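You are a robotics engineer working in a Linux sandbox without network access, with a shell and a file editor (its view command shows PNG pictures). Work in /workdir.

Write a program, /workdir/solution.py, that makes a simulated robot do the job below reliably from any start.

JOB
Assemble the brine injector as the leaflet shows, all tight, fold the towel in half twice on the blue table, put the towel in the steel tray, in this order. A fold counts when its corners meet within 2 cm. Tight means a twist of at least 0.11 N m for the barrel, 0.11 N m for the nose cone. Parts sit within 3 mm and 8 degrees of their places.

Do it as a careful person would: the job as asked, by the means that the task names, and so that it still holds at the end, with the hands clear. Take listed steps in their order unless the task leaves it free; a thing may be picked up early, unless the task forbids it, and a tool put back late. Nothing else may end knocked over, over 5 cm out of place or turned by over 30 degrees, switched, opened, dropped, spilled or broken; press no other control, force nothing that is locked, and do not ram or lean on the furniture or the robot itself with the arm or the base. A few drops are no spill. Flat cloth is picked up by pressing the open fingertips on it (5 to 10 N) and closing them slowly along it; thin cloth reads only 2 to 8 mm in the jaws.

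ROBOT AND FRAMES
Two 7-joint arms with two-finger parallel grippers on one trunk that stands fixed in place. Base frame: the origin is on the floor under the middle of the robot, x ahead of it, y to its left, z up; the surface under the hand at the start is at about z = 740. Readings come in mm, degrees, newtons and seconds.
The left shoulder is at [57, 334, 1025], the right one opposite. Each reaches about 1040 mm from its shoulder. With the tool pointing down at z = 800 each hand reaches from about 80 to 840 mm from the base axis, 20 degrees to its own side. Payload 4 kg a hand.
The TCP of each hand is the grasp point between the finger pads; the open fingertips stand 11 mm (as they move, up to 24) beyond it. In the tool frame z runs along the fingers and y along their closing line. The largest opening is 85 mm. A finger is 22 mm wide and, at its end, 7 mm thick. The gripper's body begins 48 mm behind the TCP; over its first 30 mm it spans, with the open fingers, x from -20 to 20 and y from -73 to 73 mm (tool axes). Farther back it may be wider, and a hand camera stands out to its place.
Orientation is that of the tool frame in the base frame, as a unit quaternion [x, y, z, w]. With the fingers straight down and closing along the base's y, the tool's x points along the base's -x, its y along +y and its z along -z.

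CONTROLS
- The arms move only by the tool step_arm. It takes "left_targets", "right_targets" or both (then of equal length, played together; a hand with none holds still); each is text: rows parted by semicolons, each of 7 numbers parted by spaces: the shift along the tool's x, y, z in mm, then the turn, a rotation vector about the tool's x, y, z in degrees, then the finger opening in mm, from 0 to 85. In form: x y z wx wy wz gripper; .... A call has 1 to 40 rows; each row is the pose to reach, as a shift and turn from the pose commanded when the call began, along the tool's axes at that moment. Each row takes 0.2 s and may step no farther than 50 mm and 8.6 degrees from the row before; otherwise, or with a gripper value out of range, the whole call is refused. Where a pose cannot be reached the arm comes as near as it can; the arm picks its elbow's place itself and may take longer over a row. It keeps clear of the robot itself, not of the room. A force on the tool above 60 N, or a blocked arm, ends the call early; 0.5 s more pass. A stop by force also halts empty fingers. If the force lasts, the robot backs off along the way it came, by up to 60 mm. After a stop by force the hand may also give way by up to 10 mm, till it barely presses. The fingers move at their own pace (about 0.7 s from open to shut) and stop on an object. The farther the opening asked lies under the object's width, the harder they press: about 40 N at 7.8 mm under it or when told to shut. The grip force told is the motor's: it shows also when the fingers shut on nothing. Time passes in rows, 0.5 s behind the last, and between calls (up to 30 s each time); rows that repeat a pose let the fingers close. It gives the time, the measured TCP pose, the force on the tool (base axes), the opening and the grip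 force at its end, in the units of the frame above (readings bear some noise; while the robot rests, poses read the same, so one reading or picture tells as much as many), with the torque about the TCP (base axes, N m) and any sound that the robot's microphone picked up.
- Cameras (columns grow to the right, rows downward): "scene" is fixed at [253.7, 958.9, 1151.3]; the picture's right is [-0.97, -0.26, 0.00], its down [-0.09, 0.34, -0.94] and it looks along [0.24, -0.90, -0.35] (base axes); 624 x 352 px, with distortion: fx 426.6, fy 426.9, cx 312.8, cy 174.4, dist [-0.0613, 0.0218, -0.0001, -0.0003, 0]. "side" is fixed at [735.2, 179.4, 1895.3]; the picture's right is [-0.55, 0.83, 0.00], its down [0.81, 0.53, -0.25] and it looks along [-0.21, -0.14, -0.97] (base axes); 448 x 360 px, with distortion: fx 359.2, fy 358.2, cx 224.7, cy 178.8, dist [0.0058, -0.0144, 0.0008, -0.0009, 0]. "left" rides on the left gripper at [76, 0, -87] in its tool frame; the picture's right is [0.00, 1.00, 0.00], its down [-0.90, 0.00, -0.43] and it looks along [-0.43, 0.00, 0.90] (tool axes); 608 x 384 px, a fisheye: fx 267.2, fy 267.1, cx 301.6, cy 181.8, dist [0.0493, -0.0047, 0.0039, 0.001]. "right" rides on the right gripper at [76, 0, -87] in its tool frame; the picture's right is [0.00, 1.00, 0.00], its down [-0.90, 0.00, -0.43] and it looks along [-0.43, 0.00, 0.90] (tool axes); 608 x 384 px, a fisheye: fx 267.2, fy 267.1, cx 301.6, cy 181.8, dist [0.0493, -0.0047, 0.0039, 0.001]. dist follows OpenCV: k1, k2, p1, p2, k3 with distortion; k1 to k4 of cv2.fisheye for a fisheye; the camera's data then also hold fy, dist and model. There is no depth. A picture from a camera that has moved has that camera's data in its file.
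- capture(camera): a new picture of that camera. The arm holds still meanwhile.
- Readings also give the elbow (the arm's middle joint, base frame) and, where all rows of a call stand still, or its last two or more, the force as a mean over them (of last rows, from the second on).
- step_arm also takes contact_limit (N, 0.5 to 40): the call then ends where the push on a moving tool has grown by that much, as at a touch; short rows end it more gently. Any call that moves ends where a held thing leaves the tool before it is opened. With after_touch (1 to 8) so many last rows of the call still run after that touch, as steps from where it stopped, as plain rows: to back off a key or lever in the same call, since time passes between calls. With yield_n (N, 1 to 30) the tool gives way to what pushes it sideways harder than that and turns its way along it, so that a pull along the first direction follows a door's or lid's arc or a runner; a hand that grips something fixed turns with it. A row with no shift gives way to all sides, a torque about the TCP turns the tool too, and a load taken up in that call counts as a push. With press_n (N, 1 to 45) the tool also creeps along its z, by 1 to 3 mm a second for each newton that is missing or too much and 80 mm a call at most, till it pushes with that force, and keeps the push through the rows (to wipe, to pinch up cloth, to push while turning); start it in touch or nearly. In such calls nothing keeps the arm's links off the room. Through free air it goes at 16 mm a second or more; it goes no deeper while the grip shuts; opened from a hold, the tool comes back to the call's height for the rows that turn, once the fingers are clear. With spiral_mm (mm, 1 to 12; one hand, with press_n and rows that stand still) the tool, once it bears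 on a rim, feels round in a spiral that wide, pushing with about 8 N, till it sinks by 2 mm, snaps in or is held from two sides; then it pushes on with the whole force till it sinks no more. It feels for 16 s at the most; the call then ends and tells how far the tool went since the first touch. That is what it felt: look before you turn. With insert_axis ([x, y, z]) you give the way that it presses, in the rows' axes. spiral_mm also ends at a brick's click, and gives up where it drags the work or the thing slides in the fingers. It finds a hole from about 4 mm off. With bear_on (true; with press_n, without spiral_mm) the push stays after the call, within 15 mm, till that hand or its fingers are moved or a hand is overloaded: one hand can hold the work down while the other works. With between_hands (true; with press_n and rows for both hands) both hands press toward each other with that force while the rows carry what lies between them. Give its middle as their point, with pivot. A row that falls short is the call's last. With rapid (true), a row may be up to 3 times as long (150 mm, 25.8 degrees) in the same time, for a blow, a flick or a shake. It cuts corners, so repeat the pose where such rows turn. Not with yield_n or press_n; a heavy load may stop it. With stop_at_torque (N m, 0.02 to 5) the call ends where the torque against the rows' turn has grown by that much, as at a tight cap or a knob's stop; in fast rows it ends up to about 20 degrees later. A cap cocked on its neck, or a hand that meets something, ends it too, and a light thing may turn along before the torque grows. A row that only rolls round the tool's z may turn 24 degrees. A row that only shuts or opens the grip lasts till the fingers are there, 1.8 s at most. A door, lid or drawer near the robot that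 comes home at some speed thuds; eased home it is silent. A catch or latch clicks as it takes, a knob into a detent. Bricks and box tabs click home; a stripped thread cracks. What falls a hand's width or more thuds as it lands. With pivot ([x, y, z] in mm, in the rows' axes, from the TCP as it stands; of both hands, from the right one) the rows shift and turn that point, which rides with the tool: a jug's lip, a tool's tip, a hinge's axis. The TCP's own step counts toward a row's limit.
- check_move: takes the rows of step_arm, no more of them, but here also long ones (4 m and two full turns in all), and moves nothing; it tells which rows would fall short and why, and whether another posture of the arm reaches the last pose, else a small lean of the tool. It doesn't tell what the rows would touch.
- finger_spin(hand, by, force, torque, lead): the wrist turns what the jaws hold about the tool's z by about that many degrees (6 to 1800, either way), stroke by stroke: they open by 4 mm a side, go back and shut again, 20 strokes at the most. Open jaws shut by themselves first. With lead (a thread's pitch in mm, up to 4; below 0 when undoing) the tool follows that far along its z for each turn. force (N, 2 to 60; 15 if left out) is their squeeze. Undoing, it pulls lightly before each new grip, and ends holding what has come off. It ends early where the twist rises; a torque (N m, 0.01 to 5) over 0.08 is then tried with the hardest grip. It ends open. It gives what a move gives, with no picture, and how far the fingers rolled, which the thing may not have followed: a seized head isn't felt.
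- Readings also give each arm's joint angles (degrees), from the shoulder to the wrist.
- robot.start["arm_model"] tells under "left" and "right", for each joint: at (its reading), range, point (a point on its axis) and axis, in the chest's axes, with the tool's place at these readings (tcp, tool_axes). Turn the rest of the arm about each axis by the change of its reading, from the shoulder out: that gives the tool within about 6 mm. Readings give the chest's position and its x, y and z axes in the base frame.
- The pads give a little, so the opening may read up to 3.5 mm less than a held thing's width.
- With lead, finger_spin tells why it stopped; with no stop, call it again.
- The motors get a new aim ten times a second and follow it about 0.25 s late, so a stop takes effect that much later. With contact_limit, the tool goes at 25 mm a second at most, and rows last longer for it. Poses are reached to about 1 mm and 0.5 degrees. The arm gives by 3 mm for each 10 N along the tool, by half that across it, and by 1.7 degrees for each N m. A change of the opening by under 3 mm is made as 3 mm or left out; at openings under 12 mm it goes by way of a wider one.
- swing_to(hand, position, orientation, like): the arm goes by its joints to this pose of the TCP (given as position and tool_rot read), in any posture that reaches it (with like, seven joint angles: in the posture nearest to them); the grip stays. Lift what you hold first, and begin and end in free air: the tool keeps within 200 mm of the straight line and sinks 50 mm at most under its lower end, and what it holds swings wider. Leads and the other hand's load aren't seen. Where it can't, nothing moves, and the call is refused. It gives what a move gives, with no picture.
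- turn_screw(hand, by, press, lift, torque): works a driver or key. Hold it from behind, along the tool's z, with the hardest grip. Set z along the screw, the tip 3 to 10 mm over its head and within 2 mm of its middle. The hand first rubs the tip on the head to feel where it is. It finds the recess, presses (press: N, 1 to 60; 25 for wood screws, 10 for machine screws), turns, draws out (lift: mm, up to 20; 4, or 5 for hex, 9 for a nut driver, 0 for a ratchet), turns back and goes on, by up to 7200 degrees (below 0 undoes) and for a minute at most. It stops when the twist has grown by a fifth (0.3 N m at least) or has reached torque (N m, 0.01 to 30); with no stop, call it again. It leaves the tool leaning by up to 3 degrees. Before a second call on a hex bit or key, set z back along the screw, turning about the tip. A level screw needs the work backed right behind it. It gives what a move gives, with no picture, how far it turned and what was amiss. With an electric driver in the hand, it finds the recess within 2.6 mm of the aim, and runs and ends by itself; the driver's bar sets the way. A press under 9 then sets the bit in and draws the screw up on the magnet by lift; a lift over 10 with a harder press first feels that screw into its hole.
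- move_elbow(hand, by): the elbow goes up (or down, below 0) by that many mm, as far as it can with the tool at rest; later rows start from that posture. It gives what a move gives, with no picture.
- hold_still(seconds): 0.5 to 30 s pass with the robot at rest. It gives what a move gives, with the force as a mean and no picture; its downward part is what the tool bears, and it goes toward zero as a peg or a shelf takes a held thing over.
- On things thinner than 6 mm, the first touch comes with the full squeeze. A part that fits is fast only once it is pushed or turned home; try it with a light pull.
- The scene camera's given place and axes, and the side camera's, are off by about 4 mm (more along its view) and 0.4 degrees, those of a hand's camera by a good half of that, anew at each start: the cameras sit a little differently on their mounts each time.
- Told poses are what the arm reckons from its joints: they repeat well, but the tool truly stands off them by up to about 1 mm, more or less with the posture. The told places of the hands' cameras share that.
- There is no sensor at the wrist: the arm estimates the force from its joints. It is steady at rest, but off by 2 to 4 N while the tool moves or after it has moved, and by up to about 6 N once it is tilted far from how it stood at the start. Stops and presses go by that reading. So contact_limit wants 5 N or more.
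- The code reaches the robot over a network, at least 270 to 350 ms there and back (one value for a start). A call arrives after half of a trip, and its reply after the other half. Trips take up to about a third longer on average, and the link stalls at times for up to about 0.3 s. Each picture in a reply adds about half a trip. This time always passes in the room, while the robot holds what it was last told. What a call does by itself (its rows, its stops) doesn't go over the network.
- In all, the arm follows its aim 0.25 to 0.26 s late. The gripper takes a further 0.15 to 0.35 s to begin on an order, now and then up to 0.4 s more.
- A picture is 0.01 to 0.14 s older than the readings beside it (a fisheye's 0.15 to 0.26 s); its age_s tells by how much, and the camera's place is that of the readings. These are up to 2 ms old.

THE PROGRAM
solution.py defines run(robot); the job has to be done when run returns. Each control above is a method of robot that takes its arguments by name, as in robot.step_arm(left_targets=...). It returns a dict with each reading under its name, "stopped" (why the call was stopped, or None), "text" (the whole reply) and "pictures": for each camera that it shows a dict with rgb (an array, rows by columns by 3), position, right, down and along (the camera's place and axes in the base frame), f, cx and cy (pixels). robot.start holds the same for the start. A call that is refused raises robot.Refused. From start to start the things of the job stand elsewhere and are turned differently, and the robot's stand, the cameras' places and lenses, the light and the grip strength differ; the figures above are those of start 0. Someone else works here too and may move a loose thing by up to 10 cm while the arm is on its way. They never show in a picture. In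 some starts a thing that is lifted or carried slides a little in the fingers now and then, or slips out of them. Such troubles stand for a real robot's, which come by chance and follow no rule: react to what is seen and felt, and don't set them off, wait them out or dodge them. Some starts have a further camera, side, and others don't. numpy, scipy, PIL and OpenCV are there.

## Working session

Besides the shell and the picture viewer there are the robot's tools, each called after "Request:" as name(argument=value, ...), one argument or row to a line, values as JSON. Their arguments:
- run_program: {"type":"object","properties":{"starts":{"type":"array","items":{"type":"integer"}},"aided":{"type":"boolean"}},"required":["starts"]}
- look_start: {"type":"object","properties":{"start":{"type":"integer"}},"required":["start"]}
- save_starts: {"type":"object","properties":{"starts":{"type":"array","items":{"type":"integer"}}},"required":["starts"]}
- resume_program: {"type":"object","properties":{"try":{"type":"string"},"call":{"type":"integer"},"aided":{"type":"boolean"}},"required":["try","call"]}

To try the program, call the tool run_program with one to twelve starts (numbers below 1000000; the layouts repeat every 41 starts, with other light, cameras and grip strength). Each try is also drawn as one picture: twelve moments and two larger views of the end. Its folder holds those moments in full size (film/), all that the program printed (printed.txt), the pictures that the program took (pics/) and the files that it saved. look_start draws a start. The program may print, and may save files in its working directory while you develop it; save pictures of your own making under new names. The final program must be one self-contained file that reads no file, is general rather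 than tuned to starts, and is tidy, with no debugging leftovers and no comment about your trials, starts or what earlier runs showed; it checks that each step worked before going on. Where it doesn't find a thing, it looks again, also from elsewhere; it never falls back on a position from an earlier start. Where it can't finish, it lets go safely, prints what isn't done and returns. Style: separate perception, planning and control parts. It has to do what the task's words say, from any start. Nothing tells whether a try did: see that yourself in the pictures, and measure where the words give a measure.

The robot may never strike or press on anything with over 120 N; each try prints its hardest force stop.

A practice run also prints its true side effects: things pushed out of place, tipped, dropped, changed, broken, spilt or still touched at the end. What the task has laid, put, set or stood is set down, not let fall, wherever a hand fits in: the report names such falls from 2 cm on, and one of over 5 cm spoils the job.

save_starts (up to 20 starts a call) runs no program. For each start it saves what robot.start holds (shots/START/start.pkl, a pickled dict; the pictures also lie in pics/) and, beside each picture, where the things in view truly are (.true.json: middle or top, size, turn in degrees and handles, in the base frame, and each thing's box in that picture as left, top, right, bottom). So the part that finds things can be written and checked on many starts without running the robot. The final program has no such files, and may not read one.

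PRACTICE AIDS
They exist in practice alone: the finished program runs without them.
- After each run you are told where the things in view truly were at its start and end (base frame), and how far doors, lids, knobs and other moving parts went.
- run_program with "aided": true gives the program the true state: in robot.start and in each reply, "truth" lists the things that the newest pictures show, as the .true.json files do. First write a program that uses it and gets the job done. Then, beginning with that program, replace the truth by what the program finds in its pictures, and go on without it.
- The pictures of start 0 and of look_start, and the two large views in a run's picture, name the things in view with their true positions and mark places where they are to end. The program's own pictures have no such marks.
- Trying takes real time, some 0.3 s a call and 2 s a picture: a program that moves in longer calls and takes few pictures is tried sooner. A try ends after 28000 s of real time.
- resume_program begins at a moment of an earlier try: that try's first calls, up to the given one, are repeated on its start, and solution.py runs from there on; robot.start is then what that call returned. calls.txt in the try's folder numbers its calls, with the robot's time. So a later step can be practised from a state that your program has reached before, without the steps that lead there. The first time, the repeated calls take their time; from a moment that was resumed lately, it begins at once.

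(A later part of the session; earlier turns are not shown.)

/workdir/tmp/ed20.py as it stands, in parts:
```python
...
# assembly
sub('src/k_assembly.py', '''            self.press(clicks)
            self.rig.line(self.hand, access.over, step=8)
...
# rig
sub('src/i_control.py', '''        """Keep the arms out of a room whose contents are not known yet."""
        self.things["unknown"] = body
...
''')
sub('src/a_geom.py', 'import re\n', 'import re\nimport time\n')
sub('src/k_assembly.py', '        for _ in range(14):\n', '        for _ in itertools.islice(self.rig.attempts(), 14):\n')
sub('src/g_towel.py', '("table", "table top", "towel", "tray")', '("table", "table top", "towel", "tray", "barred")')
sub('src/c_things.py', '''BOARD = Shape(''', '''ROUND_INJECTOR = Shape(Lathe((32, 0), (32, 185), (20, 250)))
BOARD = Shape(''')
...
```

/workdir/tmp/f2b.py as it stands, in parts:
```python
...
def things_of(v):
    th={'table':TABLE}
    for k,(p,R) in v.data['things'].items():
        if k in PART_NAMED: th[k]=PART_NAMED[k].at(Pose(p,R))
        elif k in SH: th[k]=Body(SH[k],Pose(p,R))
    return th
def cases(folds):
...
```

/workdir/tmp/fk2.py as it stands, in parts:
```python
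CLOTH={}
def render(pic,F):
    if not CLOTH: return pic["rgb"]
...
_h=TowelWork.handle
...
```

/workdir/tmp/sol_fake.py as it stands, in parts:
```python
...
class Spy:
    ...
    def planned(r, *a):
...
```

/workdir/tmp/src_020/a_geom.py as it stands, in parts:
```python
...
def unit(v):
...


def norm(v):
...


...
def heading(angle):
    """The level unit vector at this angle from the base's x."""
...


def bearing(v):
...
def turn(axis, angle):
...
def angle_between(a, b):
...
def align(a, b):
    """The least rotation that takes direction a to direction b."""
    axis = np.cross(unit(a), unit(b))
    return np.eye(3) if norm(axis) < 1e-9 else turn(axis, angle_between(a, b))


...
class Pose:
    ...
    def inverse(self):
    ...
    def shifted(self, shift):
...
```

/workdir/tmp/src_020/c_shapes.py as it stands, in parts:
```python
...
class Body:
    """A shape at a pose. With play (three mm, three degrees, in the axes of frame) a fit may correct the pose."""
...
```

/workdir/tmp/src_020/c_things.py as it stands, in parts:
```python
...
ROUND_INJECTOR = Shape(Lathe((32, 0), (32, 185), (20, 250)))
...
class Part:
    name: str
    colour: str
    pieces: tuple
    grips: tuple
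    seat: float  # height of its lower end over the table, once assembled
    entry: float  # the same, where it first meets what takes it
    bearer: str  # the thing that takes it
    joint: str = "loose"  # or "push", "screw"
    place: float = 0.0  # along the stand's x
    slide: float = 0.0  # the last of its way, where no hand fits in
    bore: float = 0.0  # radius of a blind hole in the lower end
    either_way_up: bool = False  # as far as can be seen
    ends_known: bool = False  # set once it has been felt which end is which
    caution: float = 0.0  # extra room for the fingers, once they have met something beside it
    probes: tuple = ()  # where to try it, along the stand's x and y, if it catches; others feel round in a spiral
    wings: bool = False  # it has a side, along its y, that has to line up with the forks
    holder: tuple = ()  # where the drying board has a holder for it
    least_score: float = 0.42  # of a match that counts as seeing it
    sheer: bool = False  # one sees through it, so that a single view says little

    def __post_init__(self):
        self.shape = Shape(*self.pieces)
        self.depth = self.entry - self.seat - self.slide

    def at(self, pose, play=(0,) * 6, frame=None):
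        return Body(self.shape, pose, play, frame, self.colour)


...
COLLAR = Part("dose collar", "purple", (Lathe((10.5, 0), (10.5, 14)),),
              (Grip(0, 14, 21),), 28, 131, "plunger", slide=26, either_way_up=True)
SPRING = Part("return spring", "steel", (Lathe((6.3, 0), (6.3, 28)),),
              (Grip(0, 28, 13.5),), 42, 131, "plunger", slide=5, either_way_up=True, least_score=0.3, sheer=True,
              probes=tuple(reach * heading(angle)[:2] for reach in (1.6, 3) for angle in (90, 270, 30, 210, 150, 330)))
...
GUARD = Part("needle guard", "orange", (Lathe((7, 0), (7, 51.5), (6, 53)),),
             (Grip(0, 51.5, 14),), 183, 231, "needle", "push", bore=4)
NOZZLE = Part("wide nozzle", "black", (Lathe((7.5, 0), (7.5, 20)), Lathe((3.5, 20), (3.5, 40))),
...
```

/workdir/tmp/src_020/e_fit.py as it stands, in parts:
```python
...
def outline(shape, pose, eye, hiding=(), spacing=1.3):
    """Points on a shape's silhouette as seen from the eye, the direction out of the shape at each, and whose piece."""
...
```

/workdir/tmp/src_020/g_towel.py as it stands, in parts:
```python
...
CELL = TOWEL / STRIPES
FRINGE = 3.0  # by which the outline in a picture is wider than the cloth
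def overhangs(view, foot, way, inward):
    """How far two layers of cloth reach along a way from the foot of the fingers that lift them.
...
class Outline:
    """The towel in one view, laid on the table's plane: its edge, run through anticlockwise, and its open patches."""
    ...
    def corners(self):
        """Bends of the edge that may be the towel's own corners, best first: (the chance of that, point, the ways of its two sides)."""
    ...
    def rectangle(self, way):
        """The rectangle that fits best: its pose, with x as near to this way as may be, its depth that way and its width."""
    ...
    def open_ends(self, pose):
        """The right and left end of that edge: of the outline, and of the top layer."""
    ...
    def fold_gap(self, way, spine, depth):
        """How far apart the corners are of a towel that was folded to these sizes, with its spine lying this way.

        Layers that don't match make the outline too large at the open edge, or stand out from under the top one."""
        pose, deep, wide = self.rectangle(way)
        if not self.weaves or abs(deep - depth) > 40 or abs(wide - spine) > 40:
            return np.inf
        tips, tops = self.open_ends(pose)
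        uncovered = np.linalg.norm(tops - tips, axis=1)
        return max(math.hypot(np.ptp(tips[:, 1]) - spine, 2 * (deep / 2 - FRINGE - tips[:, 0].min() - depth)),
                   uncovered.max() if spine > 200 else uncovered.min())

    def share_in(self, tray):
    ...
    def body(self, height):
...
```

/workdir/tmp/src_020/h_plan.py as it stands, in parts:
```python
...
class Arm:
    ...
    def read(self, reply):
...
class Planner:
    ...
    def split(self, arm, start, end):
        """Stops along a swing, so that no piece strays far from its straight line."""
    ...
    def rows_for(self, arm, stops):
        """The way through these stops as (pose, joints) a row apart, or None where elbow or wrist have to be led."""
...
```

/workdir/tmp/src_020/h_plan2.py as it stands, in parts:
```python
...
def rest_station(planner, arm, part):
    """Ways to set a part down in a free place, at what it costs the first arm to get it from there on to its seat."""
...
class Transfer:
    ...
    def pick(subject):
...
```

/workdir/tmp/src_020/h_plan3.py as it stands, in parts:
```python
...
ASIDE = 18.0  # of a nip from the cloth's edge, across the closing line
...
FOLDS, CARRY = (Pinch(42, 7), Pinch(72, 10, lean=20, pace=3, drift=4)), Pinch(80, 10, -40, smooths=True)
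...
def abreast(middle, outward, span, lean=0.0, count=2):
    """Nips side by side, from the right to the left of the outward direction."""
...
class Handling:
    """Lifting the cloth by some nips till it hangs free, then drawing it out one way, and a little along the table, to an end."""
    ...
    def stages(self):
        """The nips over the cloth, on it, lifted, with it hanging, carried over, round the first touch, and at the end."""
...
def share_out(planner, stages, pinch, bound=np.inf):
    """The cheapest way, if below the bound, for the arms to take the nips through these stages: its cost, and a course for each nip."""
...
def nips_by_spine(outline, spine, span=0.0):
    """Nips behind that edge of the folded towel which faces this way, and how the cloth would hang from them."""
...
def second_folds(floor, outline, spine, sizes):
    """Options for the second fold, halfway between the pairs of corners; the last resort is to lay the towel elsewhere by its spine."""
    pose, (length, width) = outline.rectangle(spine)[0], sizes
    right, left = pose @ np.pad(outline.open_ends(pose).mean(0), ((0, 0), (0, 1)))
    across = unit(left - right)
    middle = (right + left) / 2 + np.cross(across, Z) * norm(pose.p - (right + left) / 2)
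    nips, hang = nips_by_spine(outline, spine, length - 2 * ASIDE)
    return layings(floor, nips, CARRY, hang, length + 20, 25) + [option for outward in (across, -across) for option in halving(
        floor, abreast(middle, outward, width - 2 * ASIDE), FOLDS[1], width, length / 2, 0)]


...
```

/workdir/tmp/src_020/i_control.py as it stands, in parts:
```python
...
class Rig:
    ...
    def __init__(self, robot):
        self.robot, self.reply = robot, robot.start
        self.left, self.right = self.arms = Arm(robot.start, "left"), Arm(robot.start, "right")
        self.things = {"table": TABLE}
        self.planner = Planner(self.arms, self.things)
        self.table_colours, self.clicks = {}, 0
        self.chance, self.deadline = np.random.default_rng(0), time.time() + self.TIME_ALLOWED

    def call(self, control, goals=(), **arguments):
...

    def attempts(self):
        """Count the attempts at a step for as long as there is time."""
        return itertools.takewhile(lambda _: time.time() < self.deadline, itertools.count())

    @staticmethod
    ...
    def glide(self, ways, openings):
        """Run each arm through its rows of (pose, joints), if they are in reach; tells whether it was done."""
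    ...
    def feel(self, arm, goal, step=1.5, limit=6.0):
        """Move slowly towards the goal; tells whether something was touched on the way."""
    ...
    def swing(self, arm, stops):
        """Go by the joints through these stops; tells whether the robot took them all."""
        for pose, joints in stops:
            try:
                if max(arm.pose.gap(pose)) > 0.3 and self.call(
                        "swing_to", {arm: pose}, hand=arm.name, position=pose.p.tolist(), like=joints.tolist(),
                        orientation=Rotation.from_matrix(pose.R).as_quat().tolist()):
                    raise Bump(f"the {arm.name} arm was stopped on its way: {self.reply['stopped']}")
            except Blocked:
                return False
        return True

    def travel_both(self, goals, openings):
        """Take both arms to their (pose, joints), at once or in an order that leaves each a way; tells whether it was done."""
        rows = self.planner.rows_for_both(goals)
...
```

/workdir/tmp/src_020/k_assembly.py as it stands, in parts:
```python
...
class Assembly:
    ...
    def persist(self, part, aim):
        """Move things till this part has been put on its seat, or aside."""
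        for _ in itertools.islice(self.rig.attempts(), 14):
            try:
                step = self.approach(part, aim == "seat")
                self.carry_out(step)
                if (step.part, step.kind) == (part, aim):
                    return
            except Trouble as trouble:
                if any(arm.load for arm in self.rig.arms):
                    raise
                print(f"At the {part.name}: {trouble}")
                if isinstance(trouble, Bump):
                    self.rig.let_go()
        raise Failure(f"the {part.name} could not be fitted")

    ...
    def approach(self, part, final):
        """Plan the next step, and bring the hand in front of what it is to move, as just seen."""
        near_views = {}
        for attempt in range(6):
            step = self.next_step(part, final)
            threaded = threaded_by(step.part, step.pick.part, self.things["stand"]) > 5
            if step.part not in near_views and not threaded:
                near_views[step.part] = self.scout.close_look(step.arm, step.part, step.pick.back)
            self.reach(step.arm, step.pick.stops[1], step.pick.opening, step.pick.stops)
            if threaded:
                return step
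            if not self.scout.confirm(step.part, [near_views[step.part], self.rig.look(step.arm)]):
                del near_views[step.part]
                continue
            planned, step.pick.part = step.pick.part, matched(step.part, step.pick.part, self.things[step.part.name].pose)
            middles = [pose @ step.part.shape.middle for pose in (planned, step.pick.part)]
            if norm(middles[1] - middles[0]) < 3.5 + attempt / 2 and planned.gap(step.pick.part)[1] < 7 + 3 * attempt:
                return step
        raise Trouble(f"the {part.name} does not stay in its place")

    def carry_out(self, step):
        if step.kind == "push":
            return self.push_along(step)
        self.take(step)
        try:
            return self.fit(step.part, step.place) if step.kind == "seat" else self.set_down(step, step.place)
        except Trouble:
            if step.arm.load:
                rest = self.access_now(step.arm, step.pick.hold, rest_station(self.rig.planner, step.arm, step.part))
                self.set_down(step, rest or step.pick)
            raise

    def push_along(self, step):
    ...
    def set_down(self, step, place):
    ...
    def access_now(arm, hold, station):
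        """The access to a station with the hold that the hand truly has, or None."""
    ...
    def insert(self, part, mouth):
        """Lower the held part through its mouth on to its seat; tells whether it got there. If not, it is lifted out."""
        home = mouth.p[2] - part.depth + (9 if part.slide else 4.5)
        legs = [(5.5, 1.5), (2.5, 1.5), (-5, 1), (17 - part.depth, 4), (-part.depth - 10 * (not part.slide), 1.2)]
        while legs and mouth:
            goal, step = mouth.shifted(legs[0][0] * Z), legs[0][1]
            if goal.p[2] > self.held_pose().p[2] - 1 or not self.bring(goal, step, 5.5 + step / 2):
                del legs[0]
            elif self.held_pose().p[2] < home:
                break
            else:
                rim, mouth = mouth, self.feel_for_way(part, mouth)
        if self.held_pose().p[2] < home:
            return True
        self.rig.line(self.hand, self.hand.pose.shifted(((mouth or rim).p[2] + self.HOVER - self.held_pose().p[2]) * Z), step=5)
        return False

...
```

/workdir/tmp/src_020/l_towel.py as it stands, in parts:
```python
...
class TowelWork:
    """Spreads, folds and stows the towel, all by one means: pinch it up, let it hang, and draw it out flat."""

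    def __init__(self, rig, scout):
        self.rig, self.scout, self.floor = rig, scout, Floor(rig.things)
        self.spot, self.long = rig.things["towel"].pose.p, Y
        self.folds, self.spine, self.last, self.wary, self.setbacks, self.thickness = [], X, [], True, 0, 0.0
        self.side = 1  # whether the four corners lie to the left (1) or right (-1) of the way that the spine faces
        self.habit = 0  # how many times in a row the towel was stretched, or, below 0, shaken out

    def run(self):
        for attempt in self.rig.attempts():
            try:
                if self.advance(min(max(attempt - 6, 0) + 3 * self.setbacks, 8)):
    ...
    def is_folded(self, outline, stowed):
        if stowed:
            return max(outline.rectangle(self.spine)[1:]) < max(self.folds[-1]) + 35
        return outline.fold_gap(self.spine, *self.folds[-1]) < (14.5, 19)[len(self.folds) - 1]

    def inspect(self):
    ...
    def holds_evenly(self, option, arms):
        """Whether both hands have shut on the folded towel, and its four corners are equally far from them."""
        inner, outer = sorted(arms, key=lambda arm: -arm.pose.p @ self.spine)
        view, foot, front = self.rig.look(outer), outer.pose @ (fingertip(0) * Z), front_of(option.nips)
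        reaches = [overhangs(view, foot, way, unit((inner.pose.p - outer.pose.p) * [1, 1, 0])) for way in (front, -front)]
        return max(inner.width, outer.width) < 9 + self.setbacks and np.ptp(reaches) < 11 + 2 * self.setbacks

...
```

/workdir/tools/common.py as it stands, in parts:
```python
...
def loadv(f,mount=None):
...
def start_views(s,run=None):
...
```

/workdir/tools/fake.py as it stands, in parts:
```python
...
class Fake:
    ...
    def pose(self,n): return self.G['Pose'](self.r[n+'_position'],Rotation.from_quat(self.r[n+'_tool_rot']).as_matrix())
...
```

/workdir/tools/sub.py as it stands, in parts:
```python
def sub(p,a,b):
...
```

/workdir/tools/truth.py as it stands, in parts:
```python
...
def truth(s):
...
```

```bash
cd /workdir && cat > tmp/st2.py <<'E'
import sys; sys.path.insert(0,'/workdir/tmp'); sys.path.insert(0,'/workdir/tools')
from f2b import *
from multiprocessing import Pool
def stow2(tray, outline, spine, side, span):
    nips, hang = nips_by_spine(outline, spine, span)
    ways = [(sign * tray.pose.R[:, axis], 15 * side * axis, 12 * (1 - axis)) for axis in (0, 1) for sign in (1, -1)]
    return [Handling(nips, CARRY, hang, way, tray.pose.p + 0*aside * np.cross(way, Z) + 9 * Z, 50, 0, 75,
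                     cost + angle_between(nips[0].outward, way) / 60) for way, aside, cost in ways]
def one(case):
    name,f,way,stow=case
    if stow: return
    v=loadv(f); th=things_of(v); o=Outline(v,th,np.array(v.truth['towel']['centre'],float))
    run,s=name.split(':'); rig,_=start_views(int(s),int(run)); rig.things.update({k:b for k,b in th.items()})
    rig.things['towel']=o.body(45); rig.things['barred']=Body(ROUND_INJECTOR,th['stand'].pose)
    for a in rig.arms: a.read(v.state)
    out=[name,'tray',th['tray'].pose.p[:2].round(),round(bearing(th['tray'].pose.R[:,0])),'way',way]
    for span in (0,125,139):
        opts=stow2(th['tray'],o,heading(way),1,span)
        res=[]
        for op in opts:
            c,cs=share_out(rig.planner,op.stages(),op.pinch); res.append('%.0f'%(c+op.cost))
        out+=['| span',span,' '.join(res)]
    return ' '.join(map(str,out))
with Pool(4) as p:
    for r in filter(None,p.map(one,list(cases(2)))): print(r)
E
python tmp/st2.py
```

```text
017:12 tray [ 493. -495.] 2 way 90.0 | span 0 16 16 3 5 | span 125 inf inf inf inf | span 139 inf inf inf inf
017:18 tray [ 501. -410.] 9 way 90.0 | span 0 17 16 3 5 | span 125 25 inf inf inf | span 139 25 inf inf inf
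017:2 tray [ 520. -423.] -13 way 90.0 | span 0 17 16 3 5 | span 125 inf inf inf inf | span 139 inf inf inf inf
017:22 tray [ 676. -451.] -15 way -90.0 | span 0 16 inf 8 3 | span 125 inf inf inf inf | span 139 inf inf inf inf
017:32 tray [ 577. -374.] -7 way 90.0 | span 0 16 17 3 6 | span 125 inf inf inf inf | span 139 inf inf inf inf
017:38 tray [ 523. -475.] 19 way -90.0 | span 0 16 16 5 3 | span 125 inf inf inf inf | span 139 inf inf inf inf
017:40 tray [ 593. -380.] -12 way 90.0 | span 0 16 inf 3 6 | span 125 inf inf inf inf | span 139 inf inf inf inf
017:48 tray [ 565. -287.] -25 way 90.0 | span 0 16 16 3 5 | span 125 inf inf inf inf | span 139 inf inf inf inf
017:63 tray [ 677. -451.] -15 way -90.0 | span 0 16 inf 8 3 | span 125 inf inf inf inf | span 139 inf inf inf inf
017:7 tray [ 565. -287.] -25 way 90.0 | span 0 16 16 3 5 | span 125 inf inf inf inf | span 139 inf inf inf inf
017:79 tray [ 521. -473.] 19 way -90.0 | span 0 16 16 5 3 | span 125 inf inf inf inf | span 139 inf inf inf inf
018:12 tray [ 493. -495.] 2 way 90.0 | span 0 16 16 3 5 | span 125 inf inf inf inf | span 139 inf inf inf inf
018:40 tray [ 593. -380.] -12 way 90.0 | span 0 16 17 3 6 | span 125 inf inf inf inf | span 139 inf inf inf inf
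018:53 tray [ 491. -495.] 2 way 90.0 | span 0 16 16 2 5 | span 125 inf inf inf inf | span 139 inf inf inf inf
019:0 tray [ 595. -392.] -3 way 90.0 | span 0 16 inf 3 6 | span 125 inf inf inf inf | span 139 inf inf inf inf
019:16 tray [ 462. -317.] 2 way -90.0 | span 0 17 16 7 3 | span 125 inf inf inf inf | span 139 inf inf inf inf
019:28 tray [ 582. -321.] -25 way 90.0 | span 0 16 16 3 5 | span 125 inf inf inf inf | span 139 inf inf inf inf
019:6 tray [ 630. -311.] 1 way 90.0 | span 0 16 inf 3 5 | span 125 inf inf inf inf | span 139 inf inf inf inf
020:128 tray [ 547. -422.] -21 way 90.0 | span 0 16 16 3 6 | span 125 inf inf inf inf | span 139 inf inf inf inf
020:131 tray [ 512. -407.] 17 way 90.0 | span 0 16 16 3 5 | span 125 24 inf inf inf | span 139 23 inf inf inf
020:133 tray [ 607. -485.] 20 way 180.0 | span 0 17 16 4 4 | span 125 inf inf inf inf | span 139 inf inf inf inf
020:135 tray [ 490. -496.] 2 way 0.0 | span 0 15 18 4 4 | span 125 inf inf inf inf | span 139 inf inf inf inf
020:135 tray [ 490. -496.] 2 way 0.0 | span 0 15 17 4 4 | span 125 inf inf inf inf | span 139 inf inf inf inf
020:141 tray [ 500. -410.] 8 way 60.0 | span 0 16 17 3 5 | span 125 22 inf inf inf | span 139 22 inf inf inf
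020:155 tray [ 574. -376.] -8 way 90.0 | span 0 16 16 3 6 | span 125 inf inf inf inf | span 139 inf inf inf inf
020:156 tray [ 488. -369.] 2 way 90.0 | span 0 17 16 2 5 | span 125 21 inf inf inf | span 139 21 inf inf inf
```

```bash
cd /workdir && grep -h -B1 "PRINT even" runs/020_start*/log.txt | grep -v "^--" | paste - - | cut -c1-250; sed -n 60,120p src/h_plan2.py | head -5; grep -n "OVERLAP\|fold_gap\|open_ends\|setbacks" src/*.py | cut -c1-150
```

```text
CY lifted True [4.1, 4.1] [[111, -90, 1], [81, -64, 4], [-101, -92, 1], [-92, -65, 1]]	PRINT even True [[113.0, 110.0], [108.0, 108.0]]
CY lifted True [4.0, 3.6] [[106, -86, 3], [107, -89, 1], [-112, -85, 1], [-110, -86, 2]]	PRINT even True [[111.0, 111.0], [109.0, 109.0]]
CY lifted True [3.6, 4.0] [[-106, 89, 1], [-97, 83, 13], [93, 100, 2], [102, 93, 1]]	PRINT even True [[102.0, 98.0], [108.0, 108.0]]
CY lifted True [4.0, 4.4] [[104, 86, 7], [105, 82, 1], [-119, 73, 1], [-111, 82, 4]]	PRINT even True [[109.0, 109.0], [118.0, 113.0]]
CY lifted True [4.0, 5.5] [[-108, 76, 2], [-105, 73, 1], [117, 73, 1], [107, 80, 1]]	PRINT even True [[113.0, 108.0], [111.0, 111.0]]
CY lifted True [4.0, 4.0] [[105, -93, 7], [101, -90, 5], [-127, -75, 6], [-112, -81, 11]]	PRINT even True [[115.0, 113.0], [121.0, 112.0]]
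CY lifted False [4.0, 3.6] [[94, -101, 1], [99, -95, 1], [-119, -81, 1], [-68, -53, 20]]	PRINT even False [[102.0, 102.0], [123.0, 120.0]]
CY lifted False [4.0, 3.6] [[-93, 95, 2], [-97, 89, 1], [118, 84, 1], [68, 53, 21]]	PRINT even False [[123.0, 120.0], [98.0, 98.0]]
CY lifted True [4.4, 3.2] [[-108, -90, 1], [-108, -85, 10], [104, -81, 7], [109, -86, 4]]	PRINT even True [[112.0, 112.0], [112.0, 112.0]]
CY lifted True [5.2, 3.6] [[-107, -90, 5], [-104, -92, 6], [111, -88, 3], [110, -86, 1]]	PRINT even True [[116.0, 114.0], [115.0, 113.0]]
            for height, aside, depth in spots:
                tool = Pose(vec(0, grip.wing, height) - R @ vec(aside, 0, tip - depth), R)
                local = tool.inverse() @ line
                touched = local[(np.abs(local[:, 0]) < 10) & (local[:, 2] < tip - 1) & (local[:, 2] > tip - 35)]
                key = (grip, slant, *np.rint(tool.p @ R / min(1.5, (grip.high - grip.low) / 7)))
src/g_towel.py:183:    def open_ends(self, pose):
src/g_towel.py:189:    def fold_gap(self, way, spine, depth):
src/g_towel.py:196:        tips, tops = self.open_ends(pose)
src/h_plan3.py:11:OVERLAP = 4.0  # the first fold is made this far behind the middle, as its upper half creeps back when it is laid
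src/h_plan3.py:340:            nips = nips_on(weave, 1, start + sense * ((STRIPES[0] - 1) / 2 + OVERLAP / CELL[0]), sides + vec(ASIDE, -ASIDE) / CELL[
src/h_plan3.py:355:    right, left = pose @ np.pad(outline.open_ends(pose).mean(0), ((0, 0), (0, 1)))
src/l_towel.py:13:        self.folds, self.spine, self.last, self.wary, self.setbacks, self.thickness = [], X, [], True, 0, 0.0
src/l_towel.py:20:                if self.advance(min(max(attempt - 6, 0) + 3 * self.setbacks, 8)):
src/l_towel.py:24:                self.setbacks += 1
src/l_towel.py:26:            if self.setbacks > 12:
src/l_towel.py:61:        return outline.fold_gap(self.spine, *self.folds[-1]) < (14.5, 19)[len(self.folds) - 1]
src/l_towel.py:89:        self.setbacks = 0 if held else self.setbacks + 1
src/l_towel.py:128:                             for arm, creep in creeps.items()}, press_n=10 if self.setbacks else pinch.press):
src/l_towel.py:143:        return max(inner.width, outer.width) < 9 + self.setbacks and np.ptp(reaches) < 11 + 2 * self.setbacks
```

```bash
cd /workdir && cat > tmp/ed21.py <<'E'
import sys; sys.path.insert(0,'/workdir/tools')
from sub import sub
# geometry
sub('src/a_geom.py','''    axis = np.cross(unit(a), unit(b))
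    return np.eye(3) if norm(axis) < 1e-9 else turn(axis, angle_between(a, b))''','''    axis = np.cross(unit(a), unit(b))
    return turn(axis if norm(axis) > 1e-9 else np.cross(a, np.eye(3)[np.abs(a).argmin()]), angle_between(a, b))''')
# parts
sub('src/c_things.py','''    bore: float = 0.0  # radius''','''    leeway: float = 4.5  # how much short of that it may come to a stop
    bore: float = 0.0  # radius''')
sub('src/c_things.py','"plunger", slide=26, either_way_up=True)','"plunger", slide=26, leeway=9, either_way_up=True)')
sub('src/c_things.py','"plunger", slide=5, either_way_up=True,','"plunger", slide=5, leeway=9, either_way_up=True,')
sub('src/c_things.py','183, 231, "needle", "push", bore=4)','183, 231, "needle", "push", leeway=12, bore=4)')
sub('src/k_assembly.py','part.depth + (9 if part.slide else 4.5)','part.depth + part.leeway')
sub('src/k_assembly.py','''                if isinstance(trouble, Bump):
''','''                if isinstance(trouble, (Bump, Blocked)):
''')
sub('src/k_assembly.py','''            if norm(middles[1] - middles[0]) < 3.5 + attempt / 2 and planned.gap(step.pick.part)[1] < 7 + 3 * attempt:
                return step
''','''            turned = planned.gap(step.pick.part)[1]
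            if norm(middles[1] - middles[0]) < 3.5 + attempt / 2 and turned < 7 + 3 * attempt:
                return step
            step.part.ends_known |= bool(step.part.bore and attempt and turned > 120)
''')
sub('src/c_things.py','# set once it has been felt which end is which','# set once pictures are no longer to decide which end is which')
sub('src/k_assembly.py','''            if step.arm.load:
                rest = self.access_now(step.arm, step.pick.hold, rest_station(self.rig.planner, step.arm, step.part))
                self.set_down(step, rest or step.pick)
            raise
''','''            self.put_back(step)
            raise

    def put_back(self, step):
        """Set a part that is still held down in a free place, or else where it was."""
        rig, arm = self.rig, step.arm
        for attempt in range(3):
            with contextlib.suppress(Trouble):
                if arm.load:
                    rig.feel(arm, arm.pose.shifted(25 * Z), 5, 10)
                    rest = attempt != 1 and self.access_now(arm, step.pick.hold, rest_station(rig.planner, arm, step.part))
                    self.set_down(step, rest or step.pick)
''')
# control
sub('src/i_control.py','''        """Go by the joints through these stops; tells whether the robot took them all."""
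''','''        """Go by the joints through these stops, or in rows where the robot finds no way; tells whether it was done."""
''')
sub('src/i_control.py','''            except Blocked:
                return False
        return True
''','''            except Blocked:
                rows = self.planner.rows_for(arm, [(pose, joints)])
                if not (rows and self.glide({arm: rows}, {})):
                    return False
        return True
''')
sub('src/i_control.py','''        self.chance, self.deadline = np.random.default_rng(0), time.time() + self.TIME_ALLOWED
''','''        self.chance, self.begun = np.random.default_rng(0), time.time()
''')
sub('src/i_control.py','''    def attempts(self):
        """Count the attempts at a step for as long as there is time."""
        return itertools.takewhile(lambda _: time.time() < self.deadline, itertools.count())
''','''    def time_used(self):
        """The share of the time allowed that has gone."""
        return (time.time() - self.begun) / self.TIME_ALLOWED

    def attempts(self):
        """Count the attempts at a step for as long as there is time."""
        return itertools.takewhile(lambda _: self.time_used() < 1, itertools.count())
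''')
# towel
sub('src/h_plan3.py','''OVERLAP = 4.0  # the first fold is made this far behind the middle, as its upper half creeps back when it is laid''',
'''OVERLAPS = (4.0, 3.0)  # each fold is made this far behind the middle, as its upper half creeps back when it is laid''')
sub('src/h_plan3.py','OVERLAP / CELL[0]','OVERLAPS[0] / CELL[0]')
sub('src/h_plan3.py','abreast(middle, outward, width - 2 * ASIDE), FOLDS[1]','abreast(middle - OVERLAPS[1] * outward, outward, width - 2 * ASIDE), FOLDS[1]')
sub('src/l_towel.py','''        reaches = [overhangs(view, foot, way, unit((inner.pose.p - outer.pose.p) * [1, 1, 0])) for way in (front, -front)]
''','''        inward = unit((inner.pose.p - outer.pose.p) * [1, 1, 0])
        reaches = [overhangs(view, foot, sign * front, inward) - sign * OVERLAPS[1] for sign in (1, -1)]
''')
sub('src/g_towel.py','''    def open_ends(self, pose):
        """The right and left end of that edge: of the outline, and of the top layer."""
        weave, tips = self.weaves[0], np.array([self.tip(pose, side) for side in (-1, 1)])
''','''    def open_ends(self, pose):
        """The right and left end of that edge: of the outline, and of the top layer's largest patch."""
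        weave, tips = self.weaves[0], np.array([self.tip(pose, side) for side in (-1, 1)])
''')
sub('src/g_towel.py','''    def fold_gap(self, way, spine, depth):
        """How far apart the corners are of a towel that was folded to these sizes, with its spine lying this way.

''','''    def fold_gap(self, way, spine, depth, side=0):
        """How far apart the corners are of a towel folded to these sizes, its spine lying this way, its corners to a side or both.

''')
sub('src/g_towel.py','''        uncovered = np.linalg.norm(tops - tips, axis=1)
        return max(math.hypot(np.ptp(tips[:, 1]) - spine, 2 * (deep / 2 - FRINGE - tips[:, 0].min() - depth)),
                   uncovered.max() if spine > 200 else uncovered.min())
''','''        uncovered = norm((tops - tips)[int(side > 0)]) if side else np.linalg.norm((tops - tips) * (1, 2), axis=1).max()
        return max(math.hypot(np.ptp(tips[:, 1]) - spine, 2 * (deep / 2 - FRINGE - tips[:, 0].min() - depth)), uncovered)

    def corner_gap(self, way, spine, side):
        """The same for a twice folded towel that may be pleated: how far the top layer's stripes are from their place at the corners."""
        pose, *sizes = self.rectangle(way)
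        if not self.weaves or max(sizes) > spine + 35:
            return np.inf
        tip, top = self.open_ends(pose)[:, int(side > 0)]
        return norm(((top - tip) * (1, -side) + 9) % CELL[::-1] - 9)
''')
sub('src/l_towel.py','''        if stowed:
            return max(outline.rectangle(self.spine)[1:]) < max(self.folds[-1]) + 35
        return outline.fold_gap(self.spine, *self.folds[-1]) < (14.5, 19)[len(self.folds) - 1]
''','''        """Whether the corners are seen to meet. Some lie hidden, so a margin is asked for while there is time to begin anew."""
        spine, depth = self.folds[-1]
        if stowed:
            gap, limits = outline.corner_gap(self.spine, spine, self.side), (15, self.TOLERANCE)
        elif len(self.folds) == 2:
            gap, limits = outline.fold_gap(self.spine, spine, depth, self.side), (13, self.TOLERANCE)
        else:
            gap, limits = outline.fold_gap(self.spine, spine, depth), (11.5, 15)
        return gap < np.interp(self.rig.time_used(), (0.3, 0.8), limits)
''')
sub('src/l_towel.py','''draw it out flat."""

    def __init__''','''draw it out flat."""

    TOLERANCE = 20.0  # within which the corners of a fold have to meet

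    def __init__''')
E
python tmp/ed21.py && cat > tmp/f6.py <<'E'
import sys; sys.path.insert(0,'/workdir/tmp'); sys.path.insert(0,'/workdir/tools')
from f2b import *
from multiprocessing import Pool
def one(case):
    name,f,way,stow=case
    v=loadv(f); th=things_of(v); c=np.array(v.truth['towel']['own_corners'],float)
    o=Outline(v,th,np.array(v.truth['towel']['centre'],float)); g=max(norm((a-b)[:2]) for a in c for b in c)
    pose=o.rectangle(heading(way))[0]; side=np.sign((pose.inverse()@c)[:,1].mean())
    stow=o.share_in(th['tray'])>0.5
    est=o.corner_gap(heading(way),175,side) if stow else o.fold_gap(heading(way),175,145,side)
    return (stow,round(est,1),name,round(g),[len(w.cells) for w in o.weaves],round(o.share_in(th['tray']),2))
with Pool(4) as p:
    for r in sorted(p.map(one,list(cases(2)))): print(r)
E
python tmp/f6.py
```

```text
(np.False_, 6.3, '020:156', 19, [9], np.float64(0.0))
(np.False_, 6.9, '020:128', 46, [9], np.float64(0.0))
(np.False_, 7.4, '017:48', 13, [9], np.float64(0.0))
(np.False_, 7.7, '020:131', 14, [9], np.float64(0.0))
(np.False_, 7.8, '018:40', 9, [9], np.float64(0.0))
(np.False_, 11.0, '020:155', 21, [9], np.float64(0.0))
(np.False_, 12.7, '017:38', 17, [8], np.float64(0.0))
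(np.False_, 13.7, '020:135', 32, [9], np.float64(0.0))
(np.False_, 14.3, '017:12', 35, [10], np.float64(0.0))
(np.False_, 16.5, '018:53', 13, [9], np.float64(0.0))
(np.False_, 18.4, '020:133', 23, [9], np.float64(0.0))
(np.False_, 19.1, '017:79', 17, [9], np.float64(0.0))
(np.False_, 23.7, '020:141', 29, [9], np.float64(0.0))
(np.False_, 24.6, '020:135', 34, [9], np.float64(0.0))
(np.False_, 25.5, '017:22', 31, [6], np.float64(0.0))
(np.False_, 26.3, '019:6', 34, [9], np.float64(0.0))
(np.False_, 26.6, '017:40', 28, [9], np.float64(0.0))
(np.False_, 26.8, '018:40', 13, [3, 1], np.float64(0.0))
(np.False_, 28.2, '017:32', 31, [9], np.float64(0.0))
(np.False_, 29.2, '018:12', 24, [9], np.float64(0.0))
(np.False_, 30.9, '019:0', 28, [9], np.float64(0.0))
(np.False_, 33.0, '017:63', 29, [10], np.float64(0.0))
(np.False_, 33.8, '017:18', 28, [11], np.float64(0.0))
(np.False_, 43.7, '018:40', 27, [2], np.float64(0.0))
(np.False_, 47.4, '017:7', 27, [11], np.float64(0.0))
(np.False_, 50.7, '019:28', 42, [9], np.float64(0.0))
(np.False_, 78.9, '019:16', 120, [11], np.float64(0.0))
(np.False_, 84.8, '018:53', 14, [3, 3], np.float64(0.0))
(np.False_, 100.7, '017:2', 140, [11], np.float64(0.0))
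(np.True_, 1.4, '020:131', 22, [2], np.float64(1.0))
(np.True_, 2.6, '018:40', 7, [7], np.float64(1.0))
(np.True_, 3.4, '020:128', 43, [6], np.float64(1.0))
(np.True_, 4.0, '017:12', 15, [6], np.float64(1.0))
(np.True_, 4.5, '017:7', 29, [6], np.float64(1.0))
(np.True_, 4.8, '018:40', 12, [2], np.float64(1.0))
(np.True_, 8.1, '017:38', 16, [3], np.float64(1.0))
(np.True_, 9.1, '017:22', 30, [7], np.float64(1.0))
(np.True_, 11.3, '020:156', 12, [7], np.float64(1.0))
(np.True_, 11.5, '017:32', 20, [6], np.float64(1.0))
(np.True_, 11.6, '018:53', 13, [9], np.float64(1.0))
(np.True_, 12.4, '020:135', 15, [4], np.float64(1.0))
(np.True_, 12.8, '017:79', 15, [9], np.float64(1.0))
(np.True_, 14.9, '020:133', 25, [3], np.float64(1.0))
(np.True_, 19.4, '017:48', 24, [3], np.float64(1.0))
(np.True_, 23.5, '017:40', 28, [3], np.float64(1.0))
(np.True_, 27.1, '017:18', 58, [9], np.float64(1.0))
(np.True_, 35.0, '020:155', 26, [6], np.float64(1.0))
```

```bash
cd /workdir && python - <<'E'
import sys; sys.path.insert(0,'/workdir/tools')
from sub import sub
sub('src/l_towel.py','(15, self.TOLERANCE)','(14, self.TOLERANCE)')
E
sed -n 80,200p exp/dbg.py; echo ------; cat exp/e8.py; echo -----; cat exp/which.py | cut -c1-200 | head -20; python -m pyflakes --version
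```

```text
------
def tb(n):
    t = TRUTH[n]; return 'truth %s t%d y%d z%s' % (t['centre'], t['tilt'], t['yaw'], t['foot_top_z'])
def tw():
    t = TRUTH['towel']; c = np.array(t['own_corners'])
    return 'own %s open %s top %s' % ((c - [0, 0, 740]).astype(int).tolist(), t['lies_open'], t['top_z'] - 740), 'gaps', sorted(int(norm(a - b)) for a, b in itertools.combinations(c, 2)), {k: v for k, v in t.items() if k not in ('name', 'centre', 'corners', 'own_corners', 'lies_open', 'top_z', 'box')} or ''
def safe(f, *a):
    try: return f(*a)
    except Exception as e: return '-'
def wrap_method(owner, name, before=None, after=None):
    old = owner[name] if isinstance(owner, dict) else getattr(owner, name)
    def new(*a, **k):
        try: before and before(*a, **k)
        except Exception: log('SPYERR', traceback.format_exc())
        t0 = time.process_time()
        r = old(*a, **k); CPU[0] = time.process_time() - t0
        try: after and after(r, *a, **k)
        except Exception: log('SPYERR', traceback.format_exc())
        return r
    if isinstance(owner, dict): owner[name] = new
    else: setattr(owner, name, new)
CPU = [0]
def tag(t): TAG[0] = t
def spy_all(rig):
    G = globals(); now = lambda: 't=%.0f' % rig.reply['t']
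    real_print = print
    G['print'] = lambda *a, **k: real_print(*a, **k) if k else (real_print(*a), log('PRINT', *a))
    wrap_method(Scout, 'survey', lambda s: tag('survey'), lambda r, s: [log('SURVEY', now(), n, b.middle, b.axis, safe(tb, n)) for n, b in s.things.items() if n in PART or n == 'stand'])
    wrap_method(G, 'search', None, lambda r, p, *a: log('SEARCH', p.name, r[0] and r[0].middle, '%.2f' % r[1], 'cpu %.1f' % CPU[0], safe(tb, p.name)))
    wrap_method(G, 'find_furniture', None, lambda r, v: log('FURN', [(n, b.pose.p[:2].round().tolist(), round(float(s), 2)) for n, (b, s) in r.items()]))
    wrap_method(G, 'find_tray', None, lambda r, v: log('TRAY', r[0].pose.p, '%.0f %.2f' % (bearing(r[0].pose.R[:, 0]), r[1]), TRUTH.get('tray', {}).get('top')))
    wrap_method(Scout, 'hunt', lambda s, p, spot: (tag(p.name + ' hunt'), log('HUNT', p.name, spot, safe(tb, p.name))))
    wrap_method(Assembly, 'persist', lambda s, p, aim: (tag(p.name + ' look'), log('=====', p.name, aim, now())))
    wrap_method(G, 'plan_step', None, lambda r, *a: log('STEP', 'cpu %.1f' % CPU[0], r and ' '.join(map(str, (r.arm.name, r.part.name, r.kind, r.pick.hold.slant, 'hold', r.pick.hold.tool.p, 'costs', np.array([r.pick.hold.cost, r.pick.cost, r.place.cost]), 'open', r.pick.opening, r.place.opening, 'pick z', r.pick.tool.R[:, 2], 'place z', r.place.tool.R[:, 2])))))
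    scores = []
    wrap_method(G, 'recognise', None, lambda r, *a: scores.append(r[1]))
    wrap_method(G, 'match', None, lambda r, e, b, reaches: len(reaches) == 1 and log('SEEN', e[0].part.name, b.middle, b.axis, 'scores %.2f %.2f' % (scores[-1], r), safe(tb, e[0].part.name)))
    wrap_method(Assembly, 'take', lambda s, step: tag(step.part.name + ' take'), lambda r, s, step: log('TAKEN', 'width %.1f' % step.arm.width))
    wrap_method(Assembly, 'line_up', lambda s, p, place: tag(p.name + ' align'), lambda r, s, p, place: log('MOUTH', r and r.p))
    wrap_method(StandViews, 'held', None, lambda r, s, pose, tool: log('HELD', s.part.name, r.middle, r.axis, 'change', (tool.inverse() @ r.middle) - (tool.inverse() @ (pose @ s.part.shape.middle)), rotvec(tool.R.T @ r.pose.R @ pose.R.T @ tool.R), 'off', s.mouth() - r.pose.p, 'known', [round(getattr(k, 'support', -1), 2) for k in s.known], 'cpu %.1f' % CPU[0], safe(tb, s.part.name)))
    wrap_method(Assembly, 'bring', None, lambda r, s, *a: log('   bottom', (s.hand.pose @ s.hand.load.pose).p - TABLE_Z * Z, 'TOUCH' * bool(r)))
    wrap_method(Assembly, 'insert', lambda s, p, m: tag(p.name + ' insert'), lambda r, s, p, m: log('INSERT', r, (s.hand.pose @ s.hand.load.pose).p - TABLE_Z * Z))
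    wrap_method(Assembly, 'press', None, lambda r, s, c: log('PRESSED', 'clicks', rig.clicks - c, s.hand.load and s.held_pose().p - TABLE_Z * Z))
    wrap_method(Assembly, 'press_down', lambda s, p, *a: (tag(p.name + ' pressdown'), log('PRESS DOWN')))
    wrap_method(Assembly, 'feel_for_way', lambda s, p, m: log('CAUGHT'), lambda r, s, p, m: log('FELT', r and r.p - m.p))
    wrap_method(Scout, 'mind_board', None, lambda r, *a: r or log('BOARD MOVED'))
    wrap_method(Assembly, 'spin', None, lambda r, s, *a: log('SPIN', r, {k: v for k, v in rig.reply.items() if not k.startswith(('left', 'right', 'chest', 'truth', 'text', 'pic'))}))
    wrap_method(Assembly, 'check', lambda s, p, seat: tag(p.name + ' done'))
    wrap_method(StandViews, 'seated', None, lambda r, s, pose: log('SEATED', s.part.name, r[0].pose.p - TABLE_Z * Z, 'rise %.1f' % (r[0].pose.p[2] - pose.p[2]), 'sup %.2f' % r[1], safe(tb, s.part.name)))
    def looked(o, s):
        log('LOOK', now(), 'folds', len(s.folds), 'area %.2f' % (o.area / 101500), 'rect %.0f %.0f %.0f' % (*o.rectangle(s.spine)[1:], o.fold_gap(s.spine, *s.folds[-1]) if s.folds else 0), 'weaves', [(len(w.cells), w.last.astype(int).tolist(), w.hems.round(1).tolist()) for w in o.weaves[:2]], *safe(tw))
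    wrap_method(TowelWork, 'inspect', lambda s: tag('inspect%d' % len(s.folds)), looked)
    def planned(r, *a):
        option, courses = r; tag('pre')
        if courses: log('PLAN', '%.1fs' % CPU[0], 'optcost %.1f' % option.cost, 'fold', np.array(option.folded), 'span %.0f' % (-norm(option.nips[0].point - option.nips[1].point) if option.hang.slack else option.hang.span), 'drop %.0f' % option.hang.drop, 'lean %.0f' % option.lean, {id(SPREAD): 'SPREAD', id(CARRY): 'CARRY'}.get(id(option.pinch), '-'), 'front %.0f way %.0f' % (bearing(front_of(option.nips)), bearing(option.way)), [(c.arm.name, round(float(c.cost), 1), c.poses[1].p.round().tolist(), round(angle_between(c.poses[1].R[:, 2], -Z))) for c in courses], 'nips', [n.point[:2].round().tolist() for n in option.nips])
    wrap_method(G, 'plan_handling', None, planned)
    def drawn(r, s, courses, stages, step):
        log('DRAW', stages.start, r, [c.arm.width for c in courses])
        if HANG and stages.start == 3 and stages.stop == 5 and courses[0].poses[5].p[2] < 950:
            tag('hang%d' % len(s.folds)); rig.robot.capture(camera='scene'); log('HANG', *safe(tw))
    wrap_method(TowelWork, 'tauten', None, lambda r, s, o, c: log('TAUT', r, '%.0f' % o.hang.span))
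    wrap_method(Outline, 'corners', None, lambda r, s: log('CORNERS', [(round(float(t), 2), p[:2].round().tolist()) for t, p, _ in r[:4]]))
    wrap_method(TowelWork, 'draw', None, drawn)
    wrap_method(Outline, 'likeness_near', None, lambda r, *a: log('LIKE', r))
HANG = False
def begin(robot):
    robot = Spy(robot); rig = robot.rig = Rig(robot); spy_all(rig)
    return rig, Scout(rig)
def guarded(rig, *jobs):
    for job in jobs:
        try: job()
        except Exception: log('FAIL', traceback.format_exc()); print('FAIL', traceback.format_exc().splitlines()[-1]); rig.let_go()
    log('END t=%.0f cpu %.0f' % (rig.reply['t'], time.process_time()))
def towel_only(rig, scout):
    far = scout.overview()
    rig.things['injector'] = Body(Shape(Lathe((22, 70), (22, 240)), Box((-8, -40, 70), (8, 40, 85)), Lathe((8, 12), (8, 52), at=(-52, 0))), rig.things['stand'].pose)
    rig.things.update({n: true_body(n) for n in PART if n in TRUTH})
    rig.things['towel'] = find_towel(far[2:], rig.things) or scout.hunt_towel()
    obstacles = Planner.obstacles; Planner.obstacles = lambda self, *a: obstacles(self, *a, *(n for n in PART if n != 'plunger'))
    TowelWork(rig, scout).run()
def assembly_only(rig, scout):
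    scout.survey(); Assembly(rig, scout).run()
def run(robot):
    rig, scout = begin(robot)
    guarded(rig, lambda: assembly_only(rig, scout), lambda: TowelWork(rig, scout).run())
-----
TOWELS = {0: [558, -160], 1: [441, -77], 2: [525, -96], 3: [508, -124], 4: [514, -7], 5: [469, -171], 6: [629, -112], 7: [587, 17], 8: [558, -32], 9: [654, -173], 10: [586, -155], 11: [508, -136], 12:
def which_start(): return min(TOWELS, key=lambda k: norm(np.array(TOWELS[k]) - TRUTH["towel"]["centre"][:2])) if "towel" in TRUTH else -1
python3.13: No module named pyflakes
```

```bash
cd /workdir && cat tools/fake.py; cat tmp/fk3.py; cat tools/par.sh; nproc
```

```text
"""Kinematic stand-in for the robot: catches coding errors before a real try."""
import sys,pickle,json,glob,os,copy,time
import numpy as np
from scipy.spatial.transform import Rotation
sys.path.insert(0,'/workdir/tools')
from truth import truth
class Refused(Exception): pass
class Fake:
    Refused=Refused; grip=cloth=2.5; spins=0
    def __init__(self,s,G):
        self.G=G; self.start=pickle.load(open(f'/workdir/shots/{s}/start.pkl','rb')); self.start['truth']=list(truth(s).values())
        self.r={k:v for k,v in self.start.items() if k not in('pictures','truth')}; self.r['stopped']=None; self.r['text']=''
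        self.K={n:G['Kinematics'](self.start,n) for n in('left','right')}
    def pose(self,n): return self.G['Pose'](self.r[n+'_position'],Rotation.from_quat(self.r[n+'_tool_rot']).as_matrix())
    def swing_to(self,hand,position,orientation,like):
        self.r=dict(self.r); self.r['t']+=1.3+np.abs(np.array(like)-self.r[hand+'_joint angles']).max()/20
        self.r[hand+'_position']=position; self.r[hand+'_tool_rot']=orientation; self.r[hand+'_joint angles']=like; return self.r
    def step_arm(self,**kw):
        self.r=dict(self.r)
        for n in('left','right'):
            if n+'_targets' in kw:
                rows=np.array([[float(x) for x in r.split()] for r in kw[n+'_targets'].split(';')]); assert len(rows)<=40
                Ps=[self.G['Pose'](np.zeros(3))]+[self.G['Pose'](r[:3],self.G['from_rotvec'](r[3:6])) for r in rows]
                g=np.max([a.gap(b) for a,b in zip(Ps,Ps[1:])],axis=0)
                if g[0]>50 or g[1]>8.6: print('FAKE: row too long',g); raise Refused('row')
                for r_ in Ps[1:-1]:
                    q,c=self.K[n].postures([self.pose(n)@r_]); c=c[0]+np.abs(q[0]-self.r[n+'_joint angles']).max(-1)/3
                    if np.isfinite(c.min()): self.r[n+'_joint angles']=q[0,c.argmin()].tolist()
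                P=self.pose(n)@self.G['Pose'](rows[-1,:3],self.G['from_rotvec'](rows[-1,3:6]))
                self.r[n+'_position']=P.p.tolist(); self.r[n+'_tool_rot']=Rotation.from_matrix(P.R).as_quat().tolist(); self.r[n+'_gripper_width']=max(rows[-1,6],self.grip if n=='left' else self.cloth)
                q,c=self.K[n].postures([P]); c=c[0]+np.abs(q[0]-self.r[n+'_joint angles']).max(-1)/3
                if np.isinf(c.min()): print('FAKE: out of reach',n,P.p)
                else: self.r[n+'_joint angles']=q[0,c.argmin()].tolist()
        self.r['t']+=1.0+0.2*len(rows); return self.r
    def check_move(self,**kw): return {'text':'every row is in reach','stopped':None}
    def hold_still(self,**kw): return self.r
    def finger_spin(self,**kw):
        self.spins+=1; r=dict(self.r); r['t']+=65 if self.spins%2 else 5; self.r=dict(r); r.update({'stopped':'twist','text':'fingers rolled: %d'%(690 if self.spins%2 else 2)}); return r
    def capture(self,camera):
        pic=dict(self.start['pictures'][camera]); G=self.G
        if camera in('left','right'):
            C=self.pose(camera)@G['CAMERA']; pic.update(position=C.p,right=C.R[:,0],down=C.R[:,1],along=C.R[:,2])
            if 'render' in G: pic['rgb']=G['render'](pic,self)
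        return {'pictures':{camera:pic},'stopped':None,'text':''}
if __name__=='__main__':
    d='/workdir/tmp/fake/'+sys.argv[1]; os.makedirs(d,exist_ok=True); os.chdir(d)
    for s in sys.argv[1:]:
        for f in glob.glob('*.pkl'): os.remove(f)
        G={}; exec(compile(open(os.environ.get('SOL','/workdir/solution.py')).read(),'solution.py','exec'),G); t=time.time()
        F=Fake(int(s),G); G['SEED']=int(s); G['run'](F); print(s,'sim %.0f cpu %.1f'%(F.r['t'],time.time()-t),'rss',__import__('resource').getrusage(0).ru_maxrss//1024,'swings',open('log.txt').read().count('swing_to'),{l.strip() for l in open('log.txt') if l.startswith('PRINT') or ('Error' in l or 'Failure' in l or 'Trouble' in l) and 'raise' not in l},flush=True)
exec(open('/workdir/tmp/fk2.py').read())
def pickle_dump(*a): pass
pickle = type('P', (), {'dump': staticmethod(pickle_dump)})
def find_furniture(views):
    T = TRUTH; t = np.array(T['blue table']['top']); b = T['drying board']
    l = T.get('leaflet', {'yaw': -90, 'centre': t + [130, 10, 0]}); R = turn(Z, wrap(l['yaw'] + 90, 180))
    th = {'table top': Body(TABLE_TOP, Pose(t)), 'stand': Body(STAND, Pose(t + [-50, 245, 0]), colour='white'), 'board': Body(BOARD, on_table(*b['centre'][:2], b['yaw'] + 90)),
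          'tray': Body(TRAY, on_table(*T['tray'].get('top', T['tray'].get('centre'))[:2], T['tray']['yaw'])), 'leaflet': Body(LEAFLET, Pose(vec(*l['centre'][:2], 740) - R @ vec(96, 0, 0), R @ LEAFLET_LEAN))}
    th["leaflet's foot"] = Body(LEAFLET_FOOT, Pose(th['leaflet'].pose.p, R))
    CLOTH.update(pose=on_table(*T['towel']['centre'][:2], 37 * SEED), size=(230, 220), cut=(-10, -120)[SEED % 2]); CLOTH['tray'] = th['tray']
    return {n: (b, 1) for n, b in th.items()}
def find_tray(views): return CLOTH['tray'], 1
def camera_mount(*a): return Pose(np.zeros(3))
def refine(body, *a, **k): return body, 1
def find_towel(*a): return heap_round(np.array(TRUTH['towel']['centre']) + 95 * Lathe.CIRCLE, 55)
def search(part, *a): return true_body(part.name), 0.9
def recognise(part, views, spot, things, reach): return things[part.name], 0.9
class Evidence:
    def __init__(self, view, part, things): self.part = part
def match(*a): return 0.9
Scout.mind_board = lambda self, view: True
class StandViews:
    known = []
    def __init__(self, views, things, part, pose): self.things, self.part = things, part
    def mouth(self): return self.things['stand'].pose @ vec(self.part.place, 0, self.part.entry)
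    def held(self, pose, tool): return self.part.at(pose)
    def seated(self, pose): return self.part.at(pose), 0.9
_take, _bring, _release, _press = Assembly.take, Assembly.bring, Assembly.release, Assembly.press
def take(self, step): self.rig.robot.robot.grip = step.pick.hold.width; self.part = step.part; return _take(self, step)
def release(self, arm, access): _release(self, arm, access); self.rig.robot.robot.grip = 2.5
def bring(self, pose, step, limit=6):
    low = TABLE_Z + self.part.seat + 1 - pose.p[2]
    _bring(self, pose.shifted(max(low, 0) * Z), step, limit); return low > 0
def press(self, clicks): self.rig.clicks += (SEED % 2 == 0 or not self.hand.load)
Assembly.take, Assembly.bring, Assembly.release, Assembly.press = take, bring, release, press
_pinch = TowelWork.pinch
def pinch(self, *a): self.rig.robot.robot.grip = self.rig.robot.robot.cloth = 2.2 + 1.3 * len(self.folds); return _pinch(self, *a)
TowelWork.pinch = pinch
_handle2 = TowelWork.handle
def handle(self, options, outline):
    r = _handle2(self, options, outline)
    pass
    return r
TowelWork.handle = handle
#!/bin/bash
# par.sh script starts... : run on two cores
S=$1; shift; export OMP_NUM_THREADS=1 OPENBLAS_NUM_THREADS=1
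printf '%s\n' "$@" | xargs -P2 -n1 python $S
2
```

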